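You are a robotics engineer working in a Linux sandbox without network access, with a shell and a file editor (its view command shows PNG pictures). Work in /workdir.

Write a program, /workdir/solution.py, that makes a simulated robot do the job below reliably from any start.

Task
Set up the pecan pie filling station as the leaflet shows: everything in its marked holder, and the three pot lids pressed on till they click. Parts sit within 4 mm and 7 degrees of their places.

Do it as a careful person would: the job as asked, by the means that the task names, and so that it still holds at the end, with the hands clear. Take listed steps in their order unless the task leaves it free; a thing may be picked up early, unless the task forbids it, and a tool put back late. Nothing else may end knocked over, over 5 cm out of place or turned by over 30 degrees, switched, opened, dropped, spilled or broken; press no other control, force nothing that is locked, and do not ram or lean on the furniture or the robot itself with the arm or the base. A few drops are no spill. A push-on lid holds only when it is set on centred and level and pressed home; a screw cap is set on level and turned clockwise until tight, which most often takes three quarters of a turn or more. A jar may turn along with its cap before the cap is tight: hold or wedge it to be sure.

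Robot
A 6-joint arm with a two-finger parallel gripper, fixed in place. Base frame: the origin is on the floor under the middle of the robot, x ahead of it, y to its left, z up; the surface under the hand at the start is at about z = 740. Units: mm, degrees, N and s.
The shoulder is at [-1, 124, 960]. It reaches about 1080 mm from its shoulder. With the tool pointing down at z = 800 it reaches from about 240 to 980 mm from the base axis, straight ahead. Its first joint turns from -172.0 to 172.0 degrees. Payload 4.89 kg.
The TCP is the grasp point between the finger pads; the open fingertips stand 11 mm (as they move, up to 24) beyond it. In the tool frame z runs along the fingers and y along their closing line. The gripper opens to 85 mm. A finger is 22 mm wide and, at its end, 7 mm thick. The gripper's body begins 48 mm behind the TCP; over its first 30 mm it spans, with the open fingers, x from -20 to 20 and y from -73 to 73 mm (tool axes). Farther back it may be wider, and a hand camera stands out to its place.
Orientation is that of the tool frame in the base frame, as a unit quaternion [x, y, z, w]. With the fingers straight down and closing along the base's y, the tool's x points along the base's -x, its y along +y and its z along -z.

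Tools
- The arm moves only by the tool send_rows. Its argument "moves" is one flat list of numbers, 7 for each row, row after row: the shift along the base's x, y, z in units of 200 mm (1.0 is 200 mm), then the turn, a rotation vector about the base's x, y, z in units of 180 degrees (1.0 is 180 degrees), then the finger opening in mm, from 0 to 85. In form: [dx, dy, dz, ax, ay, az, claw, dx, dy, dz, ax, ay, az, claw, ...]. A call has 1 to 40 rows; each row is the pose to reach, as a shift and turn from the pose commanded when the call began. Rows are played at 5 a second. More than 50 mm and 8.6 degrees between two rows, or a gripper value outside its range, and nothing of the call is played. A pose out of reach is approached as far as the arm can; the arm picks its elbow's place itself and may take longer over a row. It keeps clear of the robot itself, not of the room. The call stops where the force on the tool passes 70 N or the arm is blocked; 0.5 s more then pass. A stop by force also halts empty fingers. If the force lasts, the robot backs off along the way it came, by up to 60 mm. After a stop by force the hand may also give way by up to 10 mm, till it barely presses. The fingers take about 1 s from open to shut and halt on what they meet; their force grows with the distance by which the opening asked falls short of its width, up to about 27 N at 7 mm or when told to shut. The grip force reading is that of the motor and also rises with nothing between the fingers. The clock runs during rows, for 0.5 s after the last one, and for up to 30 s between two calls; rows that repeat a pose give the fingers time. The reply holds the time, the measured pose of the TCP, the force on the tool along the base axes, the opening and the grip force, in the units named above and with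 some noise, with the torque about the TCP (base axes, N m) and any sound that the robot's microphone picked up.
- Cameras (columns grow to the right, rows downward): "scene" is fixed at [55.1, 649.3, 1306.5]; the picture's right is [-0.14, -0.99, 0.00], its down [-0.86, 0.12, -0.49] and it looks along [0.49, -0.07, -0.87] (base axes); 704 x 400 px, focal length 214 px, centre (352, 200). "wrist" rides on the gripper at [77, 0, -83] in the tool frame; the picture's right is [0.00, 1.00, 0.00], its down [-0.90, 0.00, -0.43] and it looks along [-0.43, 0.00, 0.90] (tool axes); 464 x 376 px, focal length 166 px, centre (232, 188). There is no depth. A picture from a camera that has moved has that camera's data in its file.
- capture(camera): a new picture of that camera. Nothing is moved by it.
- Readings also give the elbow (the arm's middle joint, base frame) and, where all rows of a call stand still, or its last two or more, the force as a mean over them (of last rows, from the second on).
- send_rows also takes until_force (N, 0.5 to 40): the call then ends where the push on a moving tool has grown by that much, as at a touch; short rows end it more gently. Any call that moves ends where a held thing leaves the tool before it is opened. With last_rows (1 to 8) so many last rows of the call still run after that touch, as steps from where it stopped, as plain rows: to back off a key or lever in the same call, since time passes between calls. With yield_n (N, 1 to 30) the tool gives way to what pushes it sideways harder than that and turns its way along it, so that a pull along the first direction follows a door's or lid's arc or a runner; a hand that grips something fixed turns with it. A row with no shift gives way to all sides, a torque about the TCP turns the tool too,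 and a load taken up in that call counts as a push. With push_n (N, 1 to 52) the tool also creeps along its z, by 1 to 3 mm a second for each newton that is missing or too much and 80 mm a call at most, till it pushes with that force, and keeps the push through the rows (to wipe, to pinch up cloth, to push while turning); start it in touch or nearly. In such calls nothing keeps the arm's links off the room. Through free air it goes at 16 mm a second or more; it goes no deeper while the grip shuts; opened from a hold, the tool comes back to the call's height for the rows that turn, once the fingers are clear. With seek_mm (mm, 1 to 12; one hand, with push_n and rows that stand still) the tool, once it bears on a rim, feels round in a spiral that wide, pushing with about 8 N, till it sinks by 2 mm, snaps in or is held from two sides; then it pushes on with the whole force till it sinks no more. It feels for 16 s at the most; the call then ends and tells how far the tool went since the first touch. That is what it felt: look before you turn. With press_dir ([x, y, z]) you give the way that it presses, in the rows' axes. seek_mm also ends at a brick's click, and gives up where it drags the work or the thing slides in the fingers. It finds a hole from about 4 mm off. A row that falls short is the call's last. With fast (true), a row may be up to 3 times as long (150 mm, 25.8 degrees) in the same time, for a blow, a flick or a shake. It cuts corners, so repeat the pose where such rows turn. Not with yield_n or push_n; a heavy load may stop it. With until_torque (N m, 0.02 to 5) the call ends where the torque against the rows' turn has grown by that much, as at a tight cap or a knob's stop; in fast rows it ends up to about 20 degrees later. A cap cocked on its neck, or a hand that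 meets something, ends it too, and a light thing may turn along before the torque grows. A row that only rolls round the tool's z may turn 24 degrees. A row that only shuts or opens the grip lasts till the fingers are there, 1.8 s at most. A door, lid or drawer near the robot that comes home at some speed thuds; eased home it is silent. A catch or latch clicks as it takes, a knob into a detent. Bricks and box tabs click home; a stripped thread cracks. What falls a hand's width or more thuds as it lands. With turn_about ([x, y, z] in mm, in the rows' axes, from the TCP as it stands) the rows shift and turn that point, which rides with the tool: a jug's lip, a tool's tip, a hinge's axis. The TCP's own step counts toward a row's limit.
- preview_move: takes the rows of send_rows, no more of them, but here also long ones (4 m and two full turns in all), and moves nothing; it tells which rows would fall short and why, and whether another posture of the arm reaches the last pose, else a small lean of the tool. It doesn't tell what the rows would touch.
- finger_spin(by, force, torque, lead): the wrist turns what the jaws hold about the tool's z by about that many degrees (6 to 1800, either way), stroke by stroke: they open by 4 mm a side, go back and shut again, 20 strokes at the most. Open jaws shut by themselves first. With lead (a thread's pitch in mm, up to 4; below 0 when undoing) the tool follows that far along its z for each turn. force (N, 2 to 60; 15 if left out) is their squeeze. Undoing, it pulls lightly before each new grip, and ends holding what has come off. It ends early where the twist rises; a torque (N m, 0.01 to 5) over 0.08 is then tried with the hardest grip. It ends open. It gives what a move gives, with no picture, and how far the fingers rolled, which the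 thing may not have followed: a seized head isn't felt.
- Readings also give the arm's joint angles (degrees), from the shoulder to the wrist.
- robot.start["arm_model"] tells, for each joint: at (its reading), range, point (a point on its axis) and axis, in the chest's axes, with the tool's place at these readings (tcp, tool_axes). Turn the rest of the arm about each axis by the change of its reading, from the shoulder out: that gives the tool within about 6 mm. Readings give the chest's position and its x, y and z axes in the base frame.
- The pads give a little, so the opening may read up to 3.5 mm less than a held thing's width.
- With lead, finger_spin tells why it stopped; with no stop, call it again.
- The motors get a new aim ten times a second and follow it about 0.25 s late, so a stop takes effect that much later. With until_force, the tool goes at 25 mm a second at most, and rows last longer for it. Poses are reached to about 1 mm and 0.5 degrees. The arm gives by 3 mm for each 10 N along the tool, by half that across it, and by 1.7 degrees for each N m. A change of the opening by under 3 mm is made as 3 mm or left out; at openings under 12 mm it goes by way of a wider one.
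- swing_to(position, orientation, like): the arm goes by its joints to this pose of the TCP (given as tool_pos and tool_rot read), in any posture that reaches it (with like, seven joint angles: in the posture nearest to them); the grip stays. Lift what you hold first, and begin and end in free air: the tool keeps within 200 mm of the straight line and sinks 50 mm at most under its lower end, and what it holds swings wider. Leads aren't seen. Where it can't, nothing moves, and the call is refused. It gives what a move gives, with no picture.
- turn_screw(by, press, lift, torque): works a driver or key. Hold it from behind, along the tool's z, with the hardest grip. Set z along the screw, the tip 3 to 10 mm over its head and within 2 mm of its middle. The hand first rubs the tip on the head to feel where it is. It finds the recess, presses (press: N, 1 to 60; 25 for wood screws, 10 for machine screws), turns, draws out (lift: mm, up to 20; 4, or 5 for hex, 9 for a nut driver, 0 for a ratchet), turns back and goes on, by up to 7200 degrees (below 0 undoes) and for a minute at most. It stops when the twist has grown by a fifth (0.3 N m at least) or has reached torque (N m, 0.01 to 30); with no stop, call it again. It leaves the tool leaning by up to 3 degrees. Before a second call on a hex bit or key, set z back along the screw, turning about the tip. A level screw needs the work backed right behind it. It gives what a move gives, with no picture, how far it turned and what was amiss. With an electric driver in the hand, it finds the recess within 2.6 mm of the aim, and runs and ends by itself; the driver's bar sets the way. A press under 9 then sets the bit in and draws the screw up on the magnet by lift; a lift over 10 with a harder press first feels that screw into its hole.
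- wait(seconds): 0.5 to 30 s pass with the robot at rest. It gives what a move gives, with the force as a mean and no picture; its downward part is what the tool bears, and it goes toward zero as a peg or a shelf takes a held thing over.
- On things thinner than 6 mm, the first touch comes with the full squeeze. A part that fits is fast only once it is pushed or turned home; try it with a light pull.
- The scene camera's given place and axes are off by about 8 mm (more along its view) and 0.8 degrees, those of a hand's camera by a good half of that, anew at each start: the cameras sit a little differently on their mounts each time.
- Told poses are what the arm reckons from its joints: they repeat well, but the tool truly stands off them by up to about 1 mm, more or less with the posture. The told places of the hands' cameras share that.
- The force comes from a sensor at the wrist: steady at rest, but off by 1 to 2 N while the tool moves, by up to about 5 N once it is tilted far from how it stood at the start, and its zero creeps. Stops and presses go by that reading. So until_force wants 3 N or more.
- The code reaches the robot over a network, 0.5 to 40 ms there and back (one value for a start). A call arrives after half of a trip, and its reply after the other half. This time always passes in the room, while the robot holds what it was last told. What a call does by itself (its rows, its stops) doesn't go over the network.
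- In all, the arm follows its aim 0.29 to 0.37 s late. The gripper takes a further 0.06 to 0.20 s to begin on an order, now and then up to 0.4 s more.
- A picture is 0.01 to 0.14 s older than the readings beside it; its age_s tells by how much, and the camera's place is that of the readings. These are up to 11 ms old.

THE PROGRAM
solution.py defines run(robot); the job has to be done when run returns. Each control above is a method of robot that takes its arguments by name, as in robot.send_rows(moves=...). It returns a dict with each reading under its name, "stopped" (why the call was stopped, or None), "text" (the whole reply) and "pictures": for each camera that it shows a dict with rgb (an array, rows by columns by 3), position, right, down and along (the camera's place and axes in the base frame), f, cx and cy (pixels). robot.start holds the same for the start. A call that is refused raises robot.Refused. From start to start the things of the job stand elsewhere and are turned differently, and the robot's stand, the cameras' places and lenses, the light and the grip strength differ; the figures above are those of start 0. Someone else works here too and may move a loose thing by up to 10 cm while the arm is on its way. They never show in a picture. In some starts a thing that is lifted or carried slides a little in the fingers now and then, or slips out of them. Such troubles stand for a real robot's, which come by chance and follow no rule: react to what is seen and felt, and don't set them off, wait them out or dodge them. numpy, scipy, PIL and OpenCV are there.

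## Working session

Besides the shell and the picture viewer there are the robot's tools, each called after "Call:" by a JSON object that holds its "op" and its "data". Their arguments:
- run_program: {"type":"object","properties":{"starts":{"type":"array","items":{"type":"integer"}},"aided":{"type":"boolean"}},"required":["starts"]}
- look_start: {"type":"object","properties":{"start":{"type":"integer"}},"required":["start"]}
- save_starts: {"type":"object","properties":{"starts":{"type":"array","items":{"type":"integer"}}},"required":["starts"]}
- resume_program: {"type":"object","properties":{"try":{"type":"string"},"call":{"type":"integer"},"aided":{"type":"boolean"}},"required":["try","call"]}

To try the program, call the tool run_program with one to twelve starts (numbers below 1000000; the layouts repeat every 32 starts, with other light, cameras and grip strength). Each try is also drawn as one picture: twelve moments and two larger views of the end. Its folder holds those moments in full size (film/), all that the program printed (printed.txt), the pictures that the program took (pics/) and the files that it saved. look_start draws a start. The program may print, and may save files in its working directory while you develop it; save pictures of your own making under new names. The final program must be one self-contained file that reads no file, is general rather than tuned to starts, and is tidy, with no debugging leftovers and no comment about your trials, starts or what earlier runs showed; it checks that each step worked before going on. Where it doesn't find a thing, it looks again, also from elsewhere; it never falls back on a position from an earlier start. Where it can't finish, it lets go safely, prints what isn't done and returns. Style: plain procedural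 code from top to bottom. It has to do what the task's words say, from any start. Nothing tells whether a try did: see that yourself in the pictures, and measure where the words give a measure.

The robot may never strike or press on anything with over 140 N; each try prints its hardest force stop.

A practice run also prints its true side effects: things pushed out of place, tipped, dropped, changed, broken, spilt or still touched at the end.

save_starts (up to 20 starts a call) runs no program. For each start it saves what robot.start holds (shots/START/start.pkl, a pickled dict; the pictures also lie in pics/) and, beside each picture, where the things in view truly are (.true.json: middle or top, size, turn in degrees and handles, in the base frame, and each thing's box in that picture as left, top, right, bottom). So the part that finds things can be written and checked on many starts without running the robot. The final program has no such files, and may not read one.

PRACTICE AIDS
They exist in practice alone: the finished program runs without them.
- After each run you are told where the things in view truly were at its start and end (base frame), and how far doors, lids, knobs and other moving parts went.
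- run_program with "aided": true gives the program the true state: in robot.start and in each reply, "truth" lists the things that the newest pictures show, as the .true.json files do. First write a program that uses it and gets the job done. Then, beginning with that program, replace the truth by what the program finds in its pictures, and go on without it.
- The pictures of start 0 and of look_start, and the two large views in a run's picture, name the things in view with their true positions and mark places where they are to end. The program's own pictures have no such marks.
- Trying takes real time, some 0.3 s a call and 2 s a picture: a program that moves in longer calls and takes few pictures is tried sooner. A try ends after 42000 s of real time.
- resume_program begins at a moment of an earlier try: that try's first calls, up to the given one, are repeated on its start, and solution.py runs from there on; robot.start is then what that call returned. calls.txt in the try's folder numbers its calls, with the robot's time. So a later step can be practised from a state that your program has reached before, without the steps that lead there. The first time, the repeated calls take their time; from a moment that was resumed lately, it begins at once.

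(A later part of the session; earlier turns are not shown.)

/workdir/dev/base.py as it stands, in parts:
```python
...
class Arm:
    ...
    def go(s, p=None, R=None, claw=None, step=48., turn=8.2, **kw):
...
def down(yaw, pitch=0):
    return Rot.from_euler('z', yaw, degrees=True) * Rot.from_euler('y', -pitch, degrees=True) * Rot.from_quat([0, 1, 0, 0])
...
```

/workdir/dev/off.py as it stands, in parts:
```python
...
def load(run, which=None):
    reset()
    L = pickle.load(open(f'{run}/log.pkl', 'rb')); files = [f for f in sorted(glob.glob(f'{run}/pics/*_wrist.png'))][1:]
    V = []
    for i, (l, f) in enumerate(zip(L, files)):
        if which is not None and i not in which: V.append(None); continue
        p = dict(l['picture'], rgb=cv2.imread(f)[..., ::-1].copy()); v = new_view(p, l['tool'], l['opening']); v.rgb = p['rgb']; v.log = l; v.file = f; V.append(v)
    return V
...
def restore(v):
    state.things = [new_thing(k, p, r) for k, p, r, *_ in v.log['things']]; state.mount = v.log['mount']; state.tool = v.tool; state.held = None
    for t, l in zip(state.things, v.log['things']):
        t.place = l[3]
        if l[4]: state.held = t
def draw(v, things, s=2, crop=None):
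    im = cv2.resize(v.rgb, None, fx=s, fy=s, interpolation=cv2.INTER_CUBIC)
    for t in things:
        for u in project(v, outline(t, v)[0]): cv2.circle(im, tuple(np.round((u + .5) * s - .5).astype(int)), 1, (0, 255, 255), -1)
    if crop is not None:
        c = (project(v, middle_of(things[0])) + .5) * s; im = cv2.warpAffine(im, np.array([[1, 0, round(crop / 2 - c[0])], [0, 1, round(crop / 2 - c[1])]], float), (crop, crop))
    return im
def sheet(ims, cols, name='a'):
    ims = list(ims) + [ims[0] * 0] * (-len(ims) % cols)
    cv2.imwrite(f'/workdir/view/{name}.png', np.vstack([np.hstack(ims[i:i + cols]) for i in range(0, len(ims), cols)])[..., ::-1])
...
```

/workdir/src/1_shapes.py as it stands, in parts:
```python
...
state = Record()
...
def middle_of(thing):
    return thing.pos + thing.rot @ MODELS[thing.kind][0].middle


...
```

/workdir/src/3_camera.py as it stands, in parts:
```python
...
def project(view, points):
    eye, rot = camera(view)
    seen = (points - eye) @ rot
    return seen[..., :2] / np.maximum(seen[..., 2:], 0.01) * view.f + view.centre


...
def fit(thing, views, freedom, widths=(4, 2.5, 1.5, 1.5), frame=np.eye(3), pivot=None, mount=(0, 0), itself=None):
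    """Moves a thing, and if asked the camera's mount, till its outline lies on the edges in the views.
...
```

```bash
cd /workdir && cat dev/log.py dev/off.py dev/mk.sh dev/m.py; ls runs/012_start5 runs/012_start5/film; ls runs/012_start5/pics | head; cat runs/012_start5/printed.txt
```

```text
# ---- development only
import pickle as _pk, sys as _sys, time as _time
_LOG = []; _T = open('trace.txt', 'w')
np.set_printoptions(suppress=True, precision=1, linewidth=220)
def _p(*a): print(f"{state.reply['time']:6.1f} c{state.calls}", *a, file=_T, flush=True)
state.calls = 0
_NAMES = dict(tray='tray', leaflet='leaflet', flat='egg flat', bowl='bowl', egg='brown egg', syrup='syrup', bourbon='bourbon', sugar='sugar', pecans='pecan pot', chocolate='chocolate', lid='lid', whisk='whisk')
def _true(t):
    c = [x for x in getattr(state, 'truth', None) or [] if _NAMES[t.kind] in x['name']]
    if not c: return ''
    x = min(c, key=lambda x: np.linalg.norm(middle_of(t) - x['centre'])); return f"[true-me {x['centre'] - middle_of(t)} tilt {x['tilt']}]"
def take_view():
    q = state.robot.capture(camera='wrist'); p = q['pictures']['wrist']; state.calls += 1
    _LOG.append(dict(picture={k: v for k, v in p.items() if k != 'rgb'}, tool=state.tool, opening=state.reply['opening'], truth=q.get('truth'),
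        tag=_sys._getframe(1).f_code.co_name + '<' + _sys._getframe(2).f_code.co_name, time=state.reply['time'], mount=np.array(state.mount), table=getattr(state, 'table', None), call=state.calls,
        things=[(t.kind, t.pos.copy(), t.rot.copy(), t.place, t is state.held) for t in state.things]))
    _pk.dump(_LOG, open('log.pkl', 'wb')); state.truth = q.get('truth')
    return new_view(p, state.tool, state.reply['opening'])
def _wrap(name, fmt):
    f = globals()[name]
    def g(*a, **k):
        t0 = _time.process_time(); r = f(*a, **k); m = fmt(r, *a, **k)
        if m is not None: _p(f'v{len(_LOG)-1}', name, m, f'({_time.process_time()-t0:.0f}s)' if _time.process_time() - t0 > 3 else '')
        return r
    globals()[name] = g
_note = note
def note(reply):
    _note(reply); state.calls += reply is not state.robot.start
    h = [l for l in reply['text'].split('\n') if l.startswith('heard')]
    if h or (reply['stopped'] and 'as was asked' not in reply['stopped']): _p('!!', reply['stopped'], h, state.tool[0], reply['wrist_force'], reply['opening'])
_fit = fit
def fit(thing, *a, **k):
    r = _fit(thing, *a, **k); state.last_fit = np.round(r, 2).tolist(); return r
_wrap('search', lambda r, kind, *a, **k: f"{kind} {[(round(t.merit, 2).item(), middle_of(t).round().tolist(), round(tilt_of(t))) for t in r]}" if len(_LOG) > 7 or len(r) < COUNTS.get(kind, 1) or min(t.merit for t in r) < .25 else None)
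_wrap('calibrate', lambda r, v: f'{state.mount} {state.last_fit} z {state.tray.pos[2]:.1f}')
_wrap('look_closely', lambda r, t, *a: f'{t.kind} {state.last_fit} {middle_of(t)} tilt {tilt_of(t):.1f} az {bearing(t.rot[:, 2]):.0f} {_true(t)}')
_wrap('still_there', lambda r, t, v: f'{t.kind} {r} {state.last_fit} {_true(t)}')
_wrap('pick_up', lambda r, t, w: f"{t.kind} {r} score {w.score:.0f} beta {between(w.grip.rot[:, 2], -UP) * np.sign(-w.grip.rot[2, 0]):.0f} tilt {between(w.pose[1][:, 2], -UP):.0f} open {w.opening:.0f} width {state.reply['opening']} grip {state.reply['grip_force']}")
_lih = look_in_hand
def look_in_hand(view):
    a = state.in_hand; r = _lih(view); b = state.in_hand
    _p(f'v{len(_LOG)-1} in hand {r:.2f} foot {b[0] - a[0]} turn {Rotation.from_matrix(b[1] @ a[1].T).as_rotvec(degrees=True)} width {state.reply["opening"]} tilt {tilt_of(state.held):.1f} {_true(state.held)}'); return r
_wrap('seen_seat', lambda r, s, v: f'{r - s.pos} {state.last_fit}')
_wrap('go_exactly', lambda r, p, rot: f'err {state.tool[0] - p} {between(state.tool[1][:, 2], rot[:, 2]):.1f}' if np.linalg.norm(state.tool[0] - p) > .5 else None)
_wrap('creep', lambda r, by, f: f"{r} foot z {state.held.pos[2]:.1f} xy {state.held.pos[:2]} F {state.reply['wrist_force']}" if state.held else f"touched F {state.reply['wrist_force']}" if r else None)
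_wrap('press_lid', lambda r, l: f'{r}')
_wrap('sits_well', lambda r, t: f'{t.place} {r} ' + (f'off {(middle_of(t) - seat_of(t.place).pos - UP * MODELS[t.kind][0].middle[2])}' if t.place else ''))
_wrap('find_again', lambda r, t: f'{t.kind}')
_wrap('try_step', lambda r, k, p: f'{p} {r} -----------------')
"""offline helpers"""
import glob, pickle, sys, os, json, time
os.environ['OMP_NUM_THREADS'] = '1'
exec(''.join(open(f).read() for f in sorted(glob.glob('/workdir/src/*.py'))))
np.set_printoptions(suppress=True, linewidth=200, precision=2)
NAMES = dict(tray='tray', leaflet='leaflet', flat='egg flat', bowl='bowl', egg='brown egg', syrup='syrup', bourbon='bourbon', sugar='sugar', pecans='pecan pot', chocolate='chocolate', lid='lid', whisk='whisk')
def reset():
    state.hands, state.things, state.held, state.opening, state.mount, state.wood = {}, [], None, 85, np.zeros(6), np.array([5.1, .2, -.33])
def load(run, which=None):
    reset()
    L = pickle.load(open(f'{run}/log.pkl', 'rb')); files = [f for f in sorted(glob.glob(f'{run}/pics/*_wrist.png'))][1:]
    V = []
    for i, (l, f) in enumerate(zip(L, files)):
        if which is not None and i not in which: V.append(None); continue
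        p = dict(l['picture'], rgb=cv2.imread(f)[..., ::-1].copy()); v = new_view(p, l['tool'], l['opening']); v.rgb = p['rgb']; v.log = l; v.file = f; V.append(v)
    return V
def truth0(run):
    s = int(run.rstrip('/').split('start')[1]) % 32
    T = json.load(open(f'/workdir/shots/{s}/pics/000_scene.true.json'))['things'] + json.load(open(f'/workdir/shots/{s}/pics/000_wrist.true.json'))['things']
    for l in pickle.load(open(f'{run}/log.pkl', 'rb'))[:7]: T += l['truth'] or []
    out = []
    for t in T:
        if not any(t['name'] == o['name'] and np.linalg.norm(np.subtract(t['centre'], o['centre'])) < 25 for o in out): out.append(t)
    return out
def restore(v):
    state.things = [new_thing(k, p, r) for k, p, r, *_ in v.log['things']]; state.mount = v.log['mount']; state.tool = v.tool; state.held = None
    for t, l in zip(state.things, v.log['things']):
        t.place = l[3]
        if l[4]: state.held = t
def draw(v, things, s=2, crop=None):
    im = cv2.resize(v.rgb, None, fx=s, fy=s, interpolation=cv2.INTER_CUBIC)
    for t in things:
        for u in project(v, outline(t, v)[0]): cv2.circle(im, tuple(np.round((u + .5) * s - .5).astype(int)), 1, (0, 255, 255), -1)
    if crop is not None:
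        c = (project(v, middle_of(things[0])) + .5) * s; im = cv2.warpAffine(im, np.array([[1, 0, round(crop / 2 - c[0])], [0, 1, round(crop / 2 - c[1])]], float), (crop, crop))
    return im
def sheet(ims, cols, name='a'):
    ims = list(ims) + [ims[0] * 0] * (-len(ims) % cols)
    cv2.imwrite(f'/workdir/view/{name}.png', np.vstack([np.hstack(ims[i:i + cols]) for i in range(0, len(ims), cols)])[..., ::-1])
def load_old(run):
    reset(); V = []
    for tag, r in pickle.load(open(run + '/log.pkl', 'rb')):
        p = r['pictures'].get('wrist')
        if p is None: continue
        v = new_view(p, (np.array(r['tool_pos']), Rotation.from_quat(r['tool_rot']).as_matrix()), r['opening']); v.rgb = p['rgb']; v.tag = tag; v.truth = r['truth']; V.append(v)
    state.mount = np.load('/workdir/dev/tray2.npy')[:6]
    return V
def nearest(V, t, n):
    s = [(np.linalg.norm(camera(v)[0] - middle_of(t)), i) for i, v in enumerate(V) if (np.abs(project(v, middle_of(t)) - [232, 130]) < [190, 100]).all()]
    return [V[i] for _, i in sorted(s)[:n]]
#!/bin/bash
cd /workdir; cat src/*.py "$@" > solution.py; (cd /tmp && python3 -c "import runpy; runpy.run_path('/workdir/solution.py')") && wc -l solution.py
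import sys, cv2, numpy as np
# m.py out cols scale files...
out, cols, sc = sys.argv[1], int(sys.argv[2]), float(sys.argv[3])
ims=[]
for f in sys.argv[4:]:
    im=cv2.imread(f); im=cv2.resize(im,None,fx=sc,fy=sc,interpolation=cv2.INTER_CUBIC if sc>1 else cv2.INTER_AREA)
    cv2.putText(im,f.split('/')[-1][:-4],(3,14),0,0.5,(0,255,255),1); ims.append(im)
h=max(i.shape[0] for i in ims); w=max(i.shape[1] for i in ims)
rows=(len(ims)+cols-1)//cols
M=np.zeros((rows*h,cols*w,3),np.uint8)
for k,im in enumerate(ims): M[k//cols*h:k//cols*h+im.shape[0],k%cols*w:k%cols*w+im.shape[1]]=im
cv2.imwrite(out,M)
runs/012_start5:
calls.txt
film
film.png
log.pkl
pics
printed.txt
solution.py
trace.txt

runs/012_start5/film:
00_0s.png
01_48s.png
02_88s.png
03_125s.png
04_165s.png
05_213s.png
06_304s.png
07_382s.png
08_472s.png
09_583s.png
10_809s.png
11_903s.png
000_scene.json
000_scene.png
000_wrist.json
000_wrist.png
003_wrist.json
003_wrist.png
006_wrist.json
006_wrist.png
008_wrist.json
008_wrist.png
bowl: 2.0 mm aside, -0.4 mm high, 0.2 degrees
egg 3: 2.8 mm aside, -0.8 mm high, 6.2 degrees
egg 3: 2.9 mm aside, -0.6 mm high, 4.7 degrees
egg 2: 2.3 mm aside, -0.5 mm high, 5.6 degrees
egg 2: 2.9 mm aside, -0.3 mm high, 5.5 degrees
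egg 1: 3.2 mm aside, -0.2 mm high, 5.6 degrees
egg 1: 2.4 mm aside, -0.4 mm high, 5.6 degrees
egg 1: 2.5 mm aside, -0.1 mm high, 2.9 degrees
syrup: 0.5 mm aside, -0.4 mm high, 0.2 degrees
bourbon: 1.1 mm aside, -0.8 mm high, 0.3 degrees
sugar: 0.5 mm aside, -0.7 mm high, 0.3 degrees
pecans: 1.1 mm aside, -0.8 mm high, 0.1 degrees
chocolate: 0.4 mm aside, -0.9 mm high, 0.2 degrees
sugar lid: 0.9 mm aside, 0.4 mm high, 1.5 degrees
pecans lid: 0.5 mm aside, 0.6 mm high, 1.7 degrees
chocolate lid: 0.4 mm aside, 0.7 mm high, 1.5 degrees
whisk: 2.4 mm aside, -3.6 mm high, 4.2 degrees
whisk: 0.3 mm aside, 8.1 mm high, 0.8 degrees
whisk: 2.6 mm aside, -3.5 mm high, 4.0 degrees
whisk: 2.5 mm aside, -4.3 mm high, 3.2 degrees
whisk: 3.3 mm aside, -4.0 mm high, 4.3 degrees
not done: whisk
```

View /workdir/runs/012_start5/film.png

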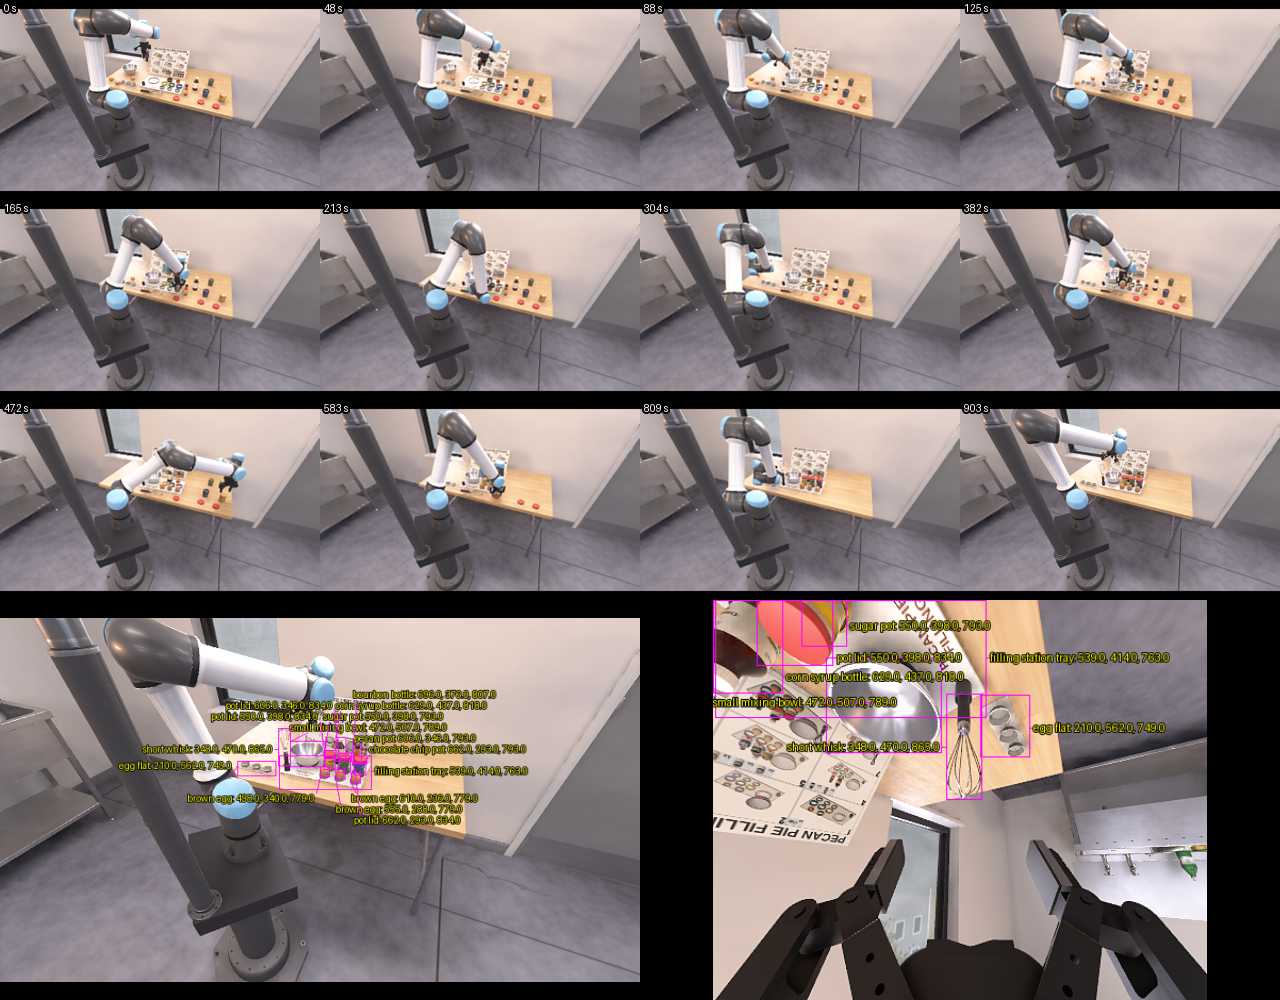

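```bash
cd /workdir && cat > /tmp/w.py <<'E'
exec(open('/workdir/dev/off.py').read())
V=load('runs/012_start5',[85,86,88,89,90,94,95])
ims=[]
for i in (85,86,88,89,90,95):
    v=V[i]; restore(v); w=[t for t in state.things if t.kind=='whisk'][0]
    ims.append(draw(v,[w],2)[:, 100:800])
sheet([cv2.resize(i,None,fx=.8,fy=.8) for i in ims],3)
E
python3 /tmp/w.py
```

```text
(no output)
```

View /workdir/view/a.png

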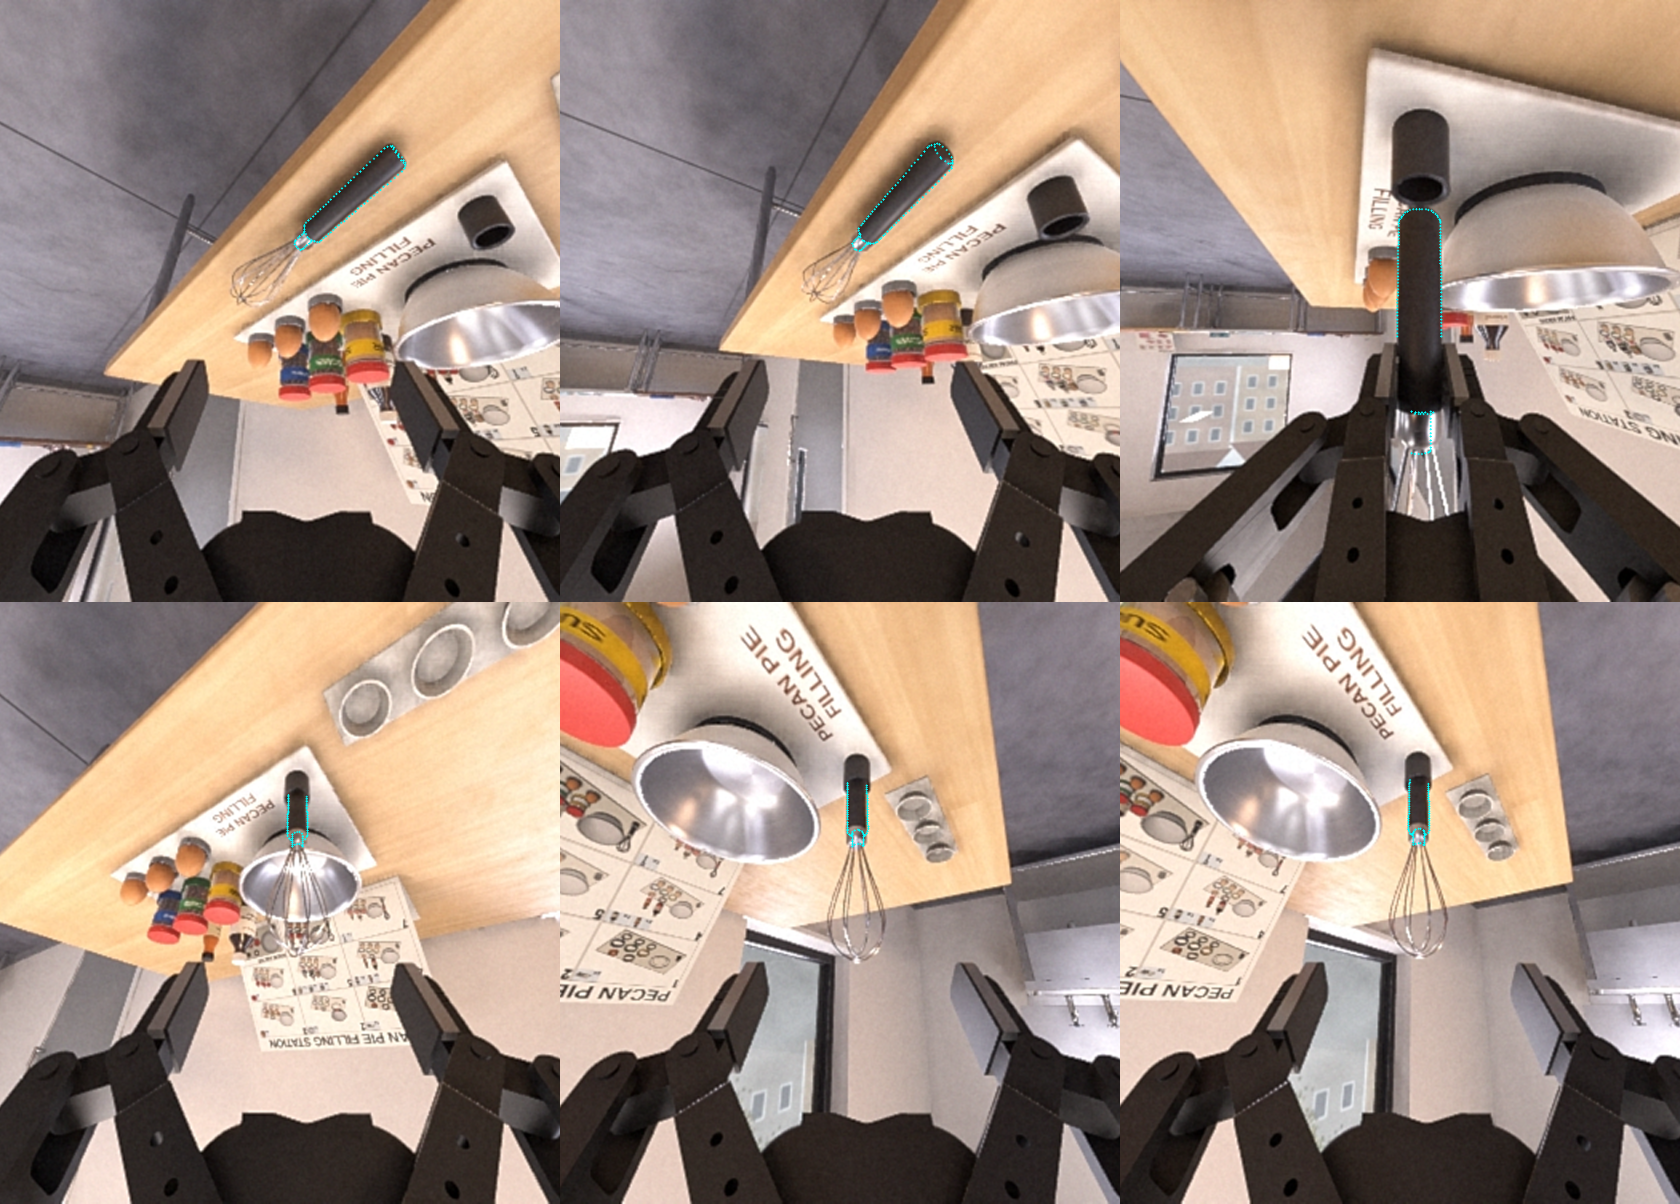

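```bash
cd /workdir && python3 - <<'E'
import pickle
L=pickle.load(open('runs/012_start5/log.pkl','rb'))
for i in (19,20,23,29,33,43,47,51):
    print(i,L[i]['tag'],[t for t in L[i]['truth'] if 'brown egg' in t['name'] and t['tilt']<20][-1:])
print([t for t in L[-1]['truth']][:3])
E
cat > /tmp/w.py <<'E'
exec(open('/workdir/dev/off.py').read())
V=load('runs/012_start5',[18,19,20,21,22,43,44,45,46,47,48])
ims=[]
for i in (18,19,20,21,22,43,44,47):
    v=V[i]; restore(v); 
    w=state.held or min([t for t in state.things if t.kind=='egg' and t.place],key=lambda t:np.linalg.norm(project(v,middle_of(t))-[232,188]))
    if not state.held: fit(w,[v],[4,4,3,8,8,8])
    ims.append(draw(v,[w],4,400))
sheet(ims,4)
E
python3 /tmp/w.py
```

```text
19 look<look_closely [{'name': 'brown egg', 'centre': [612.0, 240.0, 779.0], 'size': [43.0, 43.0, 57.0], 'yaw': 89.0, 'tilt': 5, 'foot_top_z': [748.0, 810.0]}]
20 look<look_closely [{'name': 'brown egg', 'centre': [612.0, 240.0, 779.0], 'size': [43.0, 43.0, 57.0], 'yaw': 89.0, 'tilt': 5, 'foot_top_z': [748.0, 810.0]}]
23 look<look_closely [{'name': 'brown egg', 'centre': [610.0, 236.0, 779.0], 'size': [43.0, 43.0, 57.0], 'yaw': 91.0, 'tilt': 5, 'foot_top_z': [748.0, 810.0]}]
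29 look<look_closely [{'name': 'brown egg', 'centre': [554.0, 293.0, 779.0], 'size': [43.0, 43.0, 57.0], 'yaw': 103.0, 'tilt': 5, 'foot_top_z': [749.0, 810.0]}]
33 look<look_closely [{'name': 'brown egg', 'centre': [554.0, 288.0, 779.0], 'size': [43.0, 43.0, 57.0], 'yaw': 103.0, 'tilt': 6, 'foot_top_z': [748.0, 811.0]}]
43 look<look_closely [{'name': 'brown egg', 'centre': [554.0, 288.0, 779.0], 'size': [43.0, 43.0, 57.0], 'yaw': 103.0, 'tilt': 6, 'foot_top_z': [748.0, 811.0]}]
47 look<look_closely [{'name': 'brown egg', 'centre': [555.0, 288.0, 779.0], 'size': [43.0, 43.0, 57.0], 'yaw': 103.0, 'tilt': 6, 'foot_top_z': [748.0, 811.0]}]
51 look<look_closely [{'name': 'brown egg', 'centre': [555.0, 288.0, 779.0], 'size': [43.0, 43.0, 57.0], 'yaw': 103.0, 'tilt': 6, 'foot_top_z': [748.0, 811.0]}]
[{'name': 'filling station tray', 'centre': [539.0, 414.0, 763.0], 'size': [420.0, 236.0, 46.0], 'yaw': -43.0, 'tilt': 0, 'foot_top_z': [740.0, 786.0]}, {'name': 'small mixing bowl', 'centre': [472.0, 507.0, 789.0], 'size': [169.0, 169.0, 76.0], 'yaw': -169.0, 'tilt': 0, 'foot_top_z': [751.0, 827.0]}, {'name': 'brown egg', 'centre': [610.0, 236.0, 779.0], 'size': [43.0, 43.0, 57.0], 'yaw': 91.0, 'tilt': 5, 'foot_top_z': [748.0, 811.0]}]
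```

View /workdir/view/a.png

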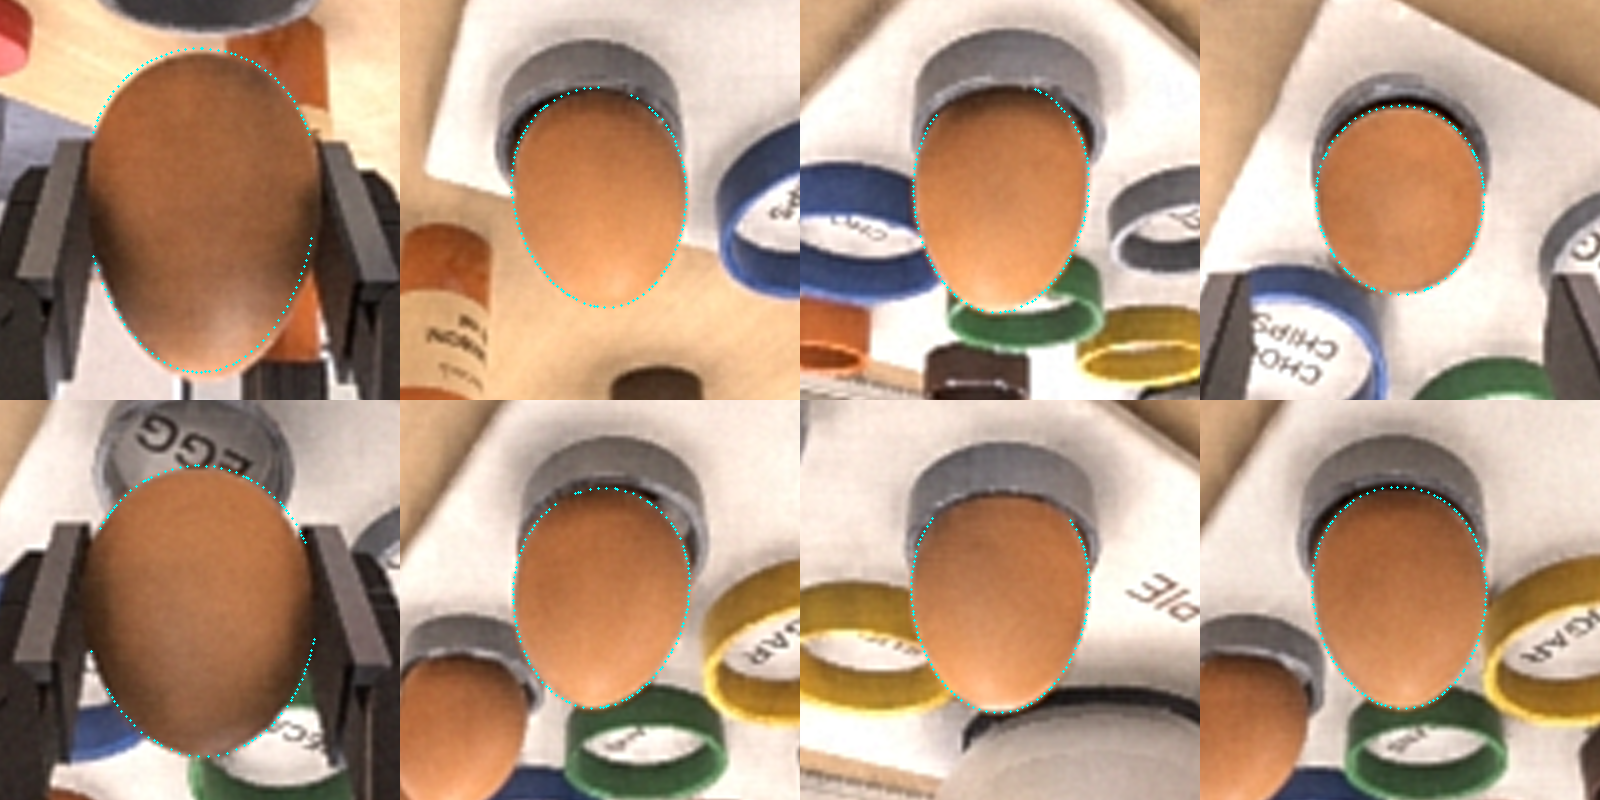

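```bash
cd /workdir && sed -n 45,80p runs/012_start5/calls.txt | cut -c1-260; cat dev/base.py
```

```text
45 99.7 s capture
46 105.4 s send_rows
47 105.4 s capture
48 106.5 s send_rows
49 107.6 s send_rows
50 113.3 s send_rows
51 114.8 s send_rows
52 116.2 s send_rows
53 125.2 s send_rows
54 127.3 s send_rows
55 127.3 s capture
56 128.6 s send_rows
57 129.7 s send_rows
58 132.1 s send_rows
59 133.6 s send_rows
60 135.7 s send_rows
61 138.9 s send_rows
62 139.0 s capture
63 144.9 s send_rows
64 144.9 s capture
65 148.6 s send_rows
66 148.7 s capture
67 149.8 s send_rows
68 150.8 s send_rows
69 154.9 s send_rows
70 157.2 s send_rows
71 158.7 s send_rows
72 160.0 s send_rows
73 160.1 s capture
74 161.2 s send_rows
75 162.3 s send_rows
76 164.7 s send_rows
77 166.0 s send_rows
78 167.9 s send_rows
79 172.2 s send_rows
80 172.2 s capture
import numpy as np, cv2, pickle, json
from scipy.spatial.transform import Rotation as Rot

class Arm:
    def __init__(s, robot):
        s.r = robot; s.last = robot.start
        s.p = np.array(s.last['tool_pos'], float); s.R = Rot.from_quat(s.last['tool_rot']); s.claw = 85.0
    def go(s, p=None, R=None, claw=None, step=48., turn=8.2, **kw):
        p = s.p if p is None else np.array(p, float); R = s.R if R is None else R
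        claw = s.claw if claw is None else claw
        d = p - s.p; rv = (R * s.R.inv()).as_rotvec()
        n = max(1, int(np.ceil(max(np.linalg.norm(d) / step, np.degrees(np.linalg.norm(rv)) / turn))))
        rows = []
        for i in range(1, n + 1):
            rows += list(d * i / n / 200) + list(rv * i / n / np.pi) + [claw]
        s.last = s.r.send_rows(moves=[float(x) for x in rows], **kw)
        s.claw = claw
        s.p, s.R = p, R
        if s.last['stopped']:
            if 'as was asked' not in s.last['stopped']: print('!!!!', s.last['time'], s.last['stopped'], s.last['tool_pos'], s.last['joint angles'], p)
            s.p = np.array(s.last['tool_pos']); s.R = Rot.from_quat(s.last['tool_rot'])
        return s.last
def down(yaw, pitch=0):
    return Rot.from_euler('z', yaw, degrees=True) * Rot.from_euler('y', -pitch, degrees=True) * Rot.from_quat([0, 1, 0, 0])
CAM = np.array([77., 0, -83])
def thing(t, n): return [x for x in t if n in x['name']]
def tip(o): return np.interp(o, [0, 30, 43, 55, 70, 85], [24.2, 23.5, 22.2, 20.2, 16.5, 11])
Z = np.array([0, 0, 1.])
def unit(v): return np.array(v, float) / np.linalg.norm(v)
def frame(z, x):
    z = unit(z); x = unit(x - z * (z @ np.array(x, float))); return Rot.from_matrix(np.array([x, np.cross(z, x), z]).T)
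def sph(az, t): az, t = np.radians([az, t]); return np.array([np.cos(az) * np.sin(t), np.sin(az) * np.sin(t), np.cos(t)])
def tray(x, y, z): a = np.radians(-89.51); return np.array([620.3 + x * np.cos(a) - y * np.sin(a), -46.7 + x * np.sin(a) + y * np.cos(a), 752 + z])
def show(tag, r): print(tag, r['tool_pos'], r['wrist_force'], r['ft_torque'], r['opening'], r['grip_force'], (r['stopped'] or '')[:30], [l for l in r['text'].split('\n') if not l.startswith(('time','tool_','wrist_','ft_','open','grip','joint','elbow','chest','stopped in'))])
LOG = []
def snap(a, tag, name, cam='wrist'):
    q = a.r.capture(camera=cam); LOG.append((tag, dict(a.last, pictures=q['pictures'], truth=q.get('truth'))))
    print('   ', tag, [(x['centre'], x['tilt']) for x in q.get('truth', []) if name in x['name']]); pickle.dump(LOG, open('log.pkl', 'wb'))
def claw(a, o, t=.5):
    a.go(claw=o); a.last = a.r.wait(seconds=t); return a.last
```

```bash
cd /workdir && cat dev/base.py > solution.py && cat >> solution.py <<'E'
def run(robot):
    np.set_printoptions(suppress=True, precision=2)
    a = Arm(robot)
    rng = np.random.default_rng(0)
    for trial,(p,R) in enumerate([([500,200,1000],down(20,40)),([600,100,950],down(20,0)),([520,200,1000],down(-30,43))]):
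        p=np.array(p,float)
        a.go(p+[0,0,20],R); a.go(p)
        print('arrive', np.array(a.last['tool_pos'])-p, np.degrees((Rot.from_quat(a.last['tool_rot'])*R.inv()).as_rotvec()))
        r=robot.wait(seconds=1); print('wait  ', np.array(r['tool_pos'])-p); a.last=r
        for k in range(6):
            e=p-np.array(a.last['tool_pos'])
            a.go(a.p+e*(1 if trial!=1 else .6)); a.last=robot.wait(seconds=.5)
            print('aim', a.p-p,'got', np.array(a.last['tool_pos'])-p, np.degrees((Rot.from_quat(a.last['tool_rot'])*R.inv()).as_rotvec()))
    for k in range(14):
        a.go(a.p+[0,.2*(1 if k<7 else -1),0]); print('aim', a.p-p,'got', np.array(a.last['tool_pos'])-p)
E
```

```text
(no output)
```

Call:
{"op": "run_program", "data": {"starts": [20], "aided": true}}

```text
start 20: the program ran to its end; ended at 60 s after 59 calls; force stops 0; side effects: none; picture: runs/013_start20/film.png
truly, at the start (base frame, mm): filling station tray middle [620.0, -48.0, 763.0], turned -90.0 degrees; small mixing bowl middle [684.0, 395.0, 778.0], turned -161.0 degrees; brown egg middle [353.0, 391.0, 759.0], turned -171.0 degrees; brown egg middle [409.0, 532.0, 759.0], turned 169.0 degrees; brown egg middle [565.0, 185.0, 760.0], turned -52.0 degrees; sugar pot middle [399.0, -469.0, 782.0], turned 139.0 degrees; pecan pot middle [589.0, -330.0, 782.0], turned 21.0 degrees; chocolate chip pot middle [689.0, -334.0, 782.0], turned 2.0 degrees; corn syrup bottle middle [670.0, -500.0, 807.0], turned -41.0 degrees; bourbon bottle middle [497.0, -490.0, 796.0], turned 14.0 degrees; short whisk middle [405.0, -23.0, 759.0], turned -94.0 degrees; pot lid middle [425.0, -205.0, 747.0], turned -69.0 degrees; pot lid middle [473.0, -589.0, 747.0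], turned 164.0 degrees; pot lid middle [429.0, -380.0, 747.0], turned -174.0 degrees; egg flat middle [445.0, 300.0, 749.0], turned -90.0 degrees; leaflet middle [883.0, -145.0, 873.0], turned -84.0 degrees
truly, at the end (base frame, mm): filling station tray middle [620.0, -48.0, 763.0], turned -90.0 degrees; small mixing bowl middle [684.0, 395.0, 778.0], turned -161.0 degrees; brown egg middle [353.0, 391.0, 759.0], turned -171.0 degrees; brown egg middle [409.0, 532.0, 759.0], turned 169.0 degrees; brown egg middle [565.0, 185.0, 760.0], turned -52.0 degrees; sugar pot middle [399.0, -469.0, 782.0], turned 139.0 degrees; pecan pot middle [589.0, -330.0, 782.0], turned 21.0 degrees; chocolate chip pot middle [689.0, -334.0, 782.0], turned 2.0 degrees; corn syrup bottle middle [670.0, -500.0, 807.0], turned -41.0 degrees; bourbon bottle middle [497.0, -490.0, 796.0], turned 14.0 degrees; short whisk middle [405.0, -23.0, 759.0], turned -94.0 degrees; pot lid middle [425.0, -205.0, 747.0], turned -69.0 degrees; pot lid middle [473.0, -589.0, 747.0], turned 164.0 degrees; pot lid middle [429.0, -380.0, 747.0], turned -174.0 degrees; egg flat middle [445.0, 300.0, 749.0], turned -90.0 degrees
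arrive [-0.9 -0.2  0.1] [-0.07  0.21 -0.03]
wait   [-0.9 -0.3  0. ]
aim [0.9 0.3 0. ] got [1.1 0.  0.2] [-0.07  0.21 -0.03]
aim [-0.2  0.3 -0.2] got [-0.3  0.4  0.2] [-0.07  0.21 -0.03]
aim [ 0.1 -0.1 -0.4] got [ 0.1 -0.5  0.2] [-0.07  0.21 -0.03]
aim [-0.   0.4 -0.6] got [-0.2  0.3 -0.7] [-0.07  0.21 -0.03]
aim [0.2 0.1 0.1] got [0.  0.1 0.5] [-0.07  0.21 -0.03]
aim [ 0.2  0.  -0.4] got [ 0.2 -0.2 -0.1] [-0.07  0.21 -0.03]
arrive [ 0.1 -0.3  0.5] [0.   0.   0.15]
wait   [ 0.  -0.3  0.4]
aim [ 0.    0.18 -0.24] got [ 0.  -0.3  0.3] [0.   0.   0.15]
aim [ 0.    0.36 -0.42] got [ 0.  -0.3  0.3] [0.   0.   0.15]
aim [ 0.    0.54 -0.6 ] got [-0.3  0.4 -0.3] [0.   0.   0.15]
aim [ 0.18  0.3  -0.42] got [-0.3  0.4 -0.3] [0.   0.   0.15]
aim [ 0.36  0.06 -0.24] got [ 0.1 -0.4 -0.6] [0.   0.   0.15]
aim [0.3  0.3  0.12] got [ 0.  -0.1  0.6] [0.   0.   0.15]
arrive [0.  0.  0.2] [-0.17 -0.05  0.06]
wait   [0. 0. 0.]
aim [0. 0. 0.] got [0.  0.  0.1] [-0.07 -0.08  0.1 ]
aim [ 0.   0.  -0.1] got [0. 0. 0.] [-0.07 -0.08  0.1 ]
aim [ 0.   0.  -0.1] got [0. 0. 0.] [-0.07 -0.08  0.1 ]
aim [ 0.   0.  -0.1] got [0. 0. 0.] [-0.04  0.03  0.09]
aim [ 0.   0.  -0.1] got [0. 0. 0.] [-0.04  0.03  0.09]
aim [ 0.   0.  -0.1] got [0. 0. 0.] [-0.17 -0.05  0.06]
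aim [ 0.   0.2 -0.1] got [0. 0. 0.]
aim [ 0.   0.4 -0.1] got [0. 0. 0.]
aim [ 0.   0.6 -0.1] got [0. 0. 0.]
aim [ 0.   0.8 -0.1] got [-0.5  0.6  0.2]
aim [ 0.   1.  -0.1] got [-0.5  0.5  0.2]
aim [ 0.   1.2 -0.1] got [-0.5  0.5  0.2]
aim [ 0.   1.4 -0.1] got [0.4 1.2 0.3]
aim [ 0.   1.2 -0.1] got [0.4 1.2 0.3]
aim [ 0.   1.  -0.1] got [0.4 1.2 0.3]
aim [ 0.   0.8 -0.1] got [0.4 1.2 0.3]
aim [ 0.   0.6 -0.1] got [-0.6  0.8  0.1]
aim [ 0.   0.4 -0.1] got [-0.6  0.8  0.1]
aim [ 0.   0.2 -0.1] got [ 0.1 -0.3  0.4]
aim [ 0.   0.  -0.1] got [ 0.1 -0.2  0.4]
```

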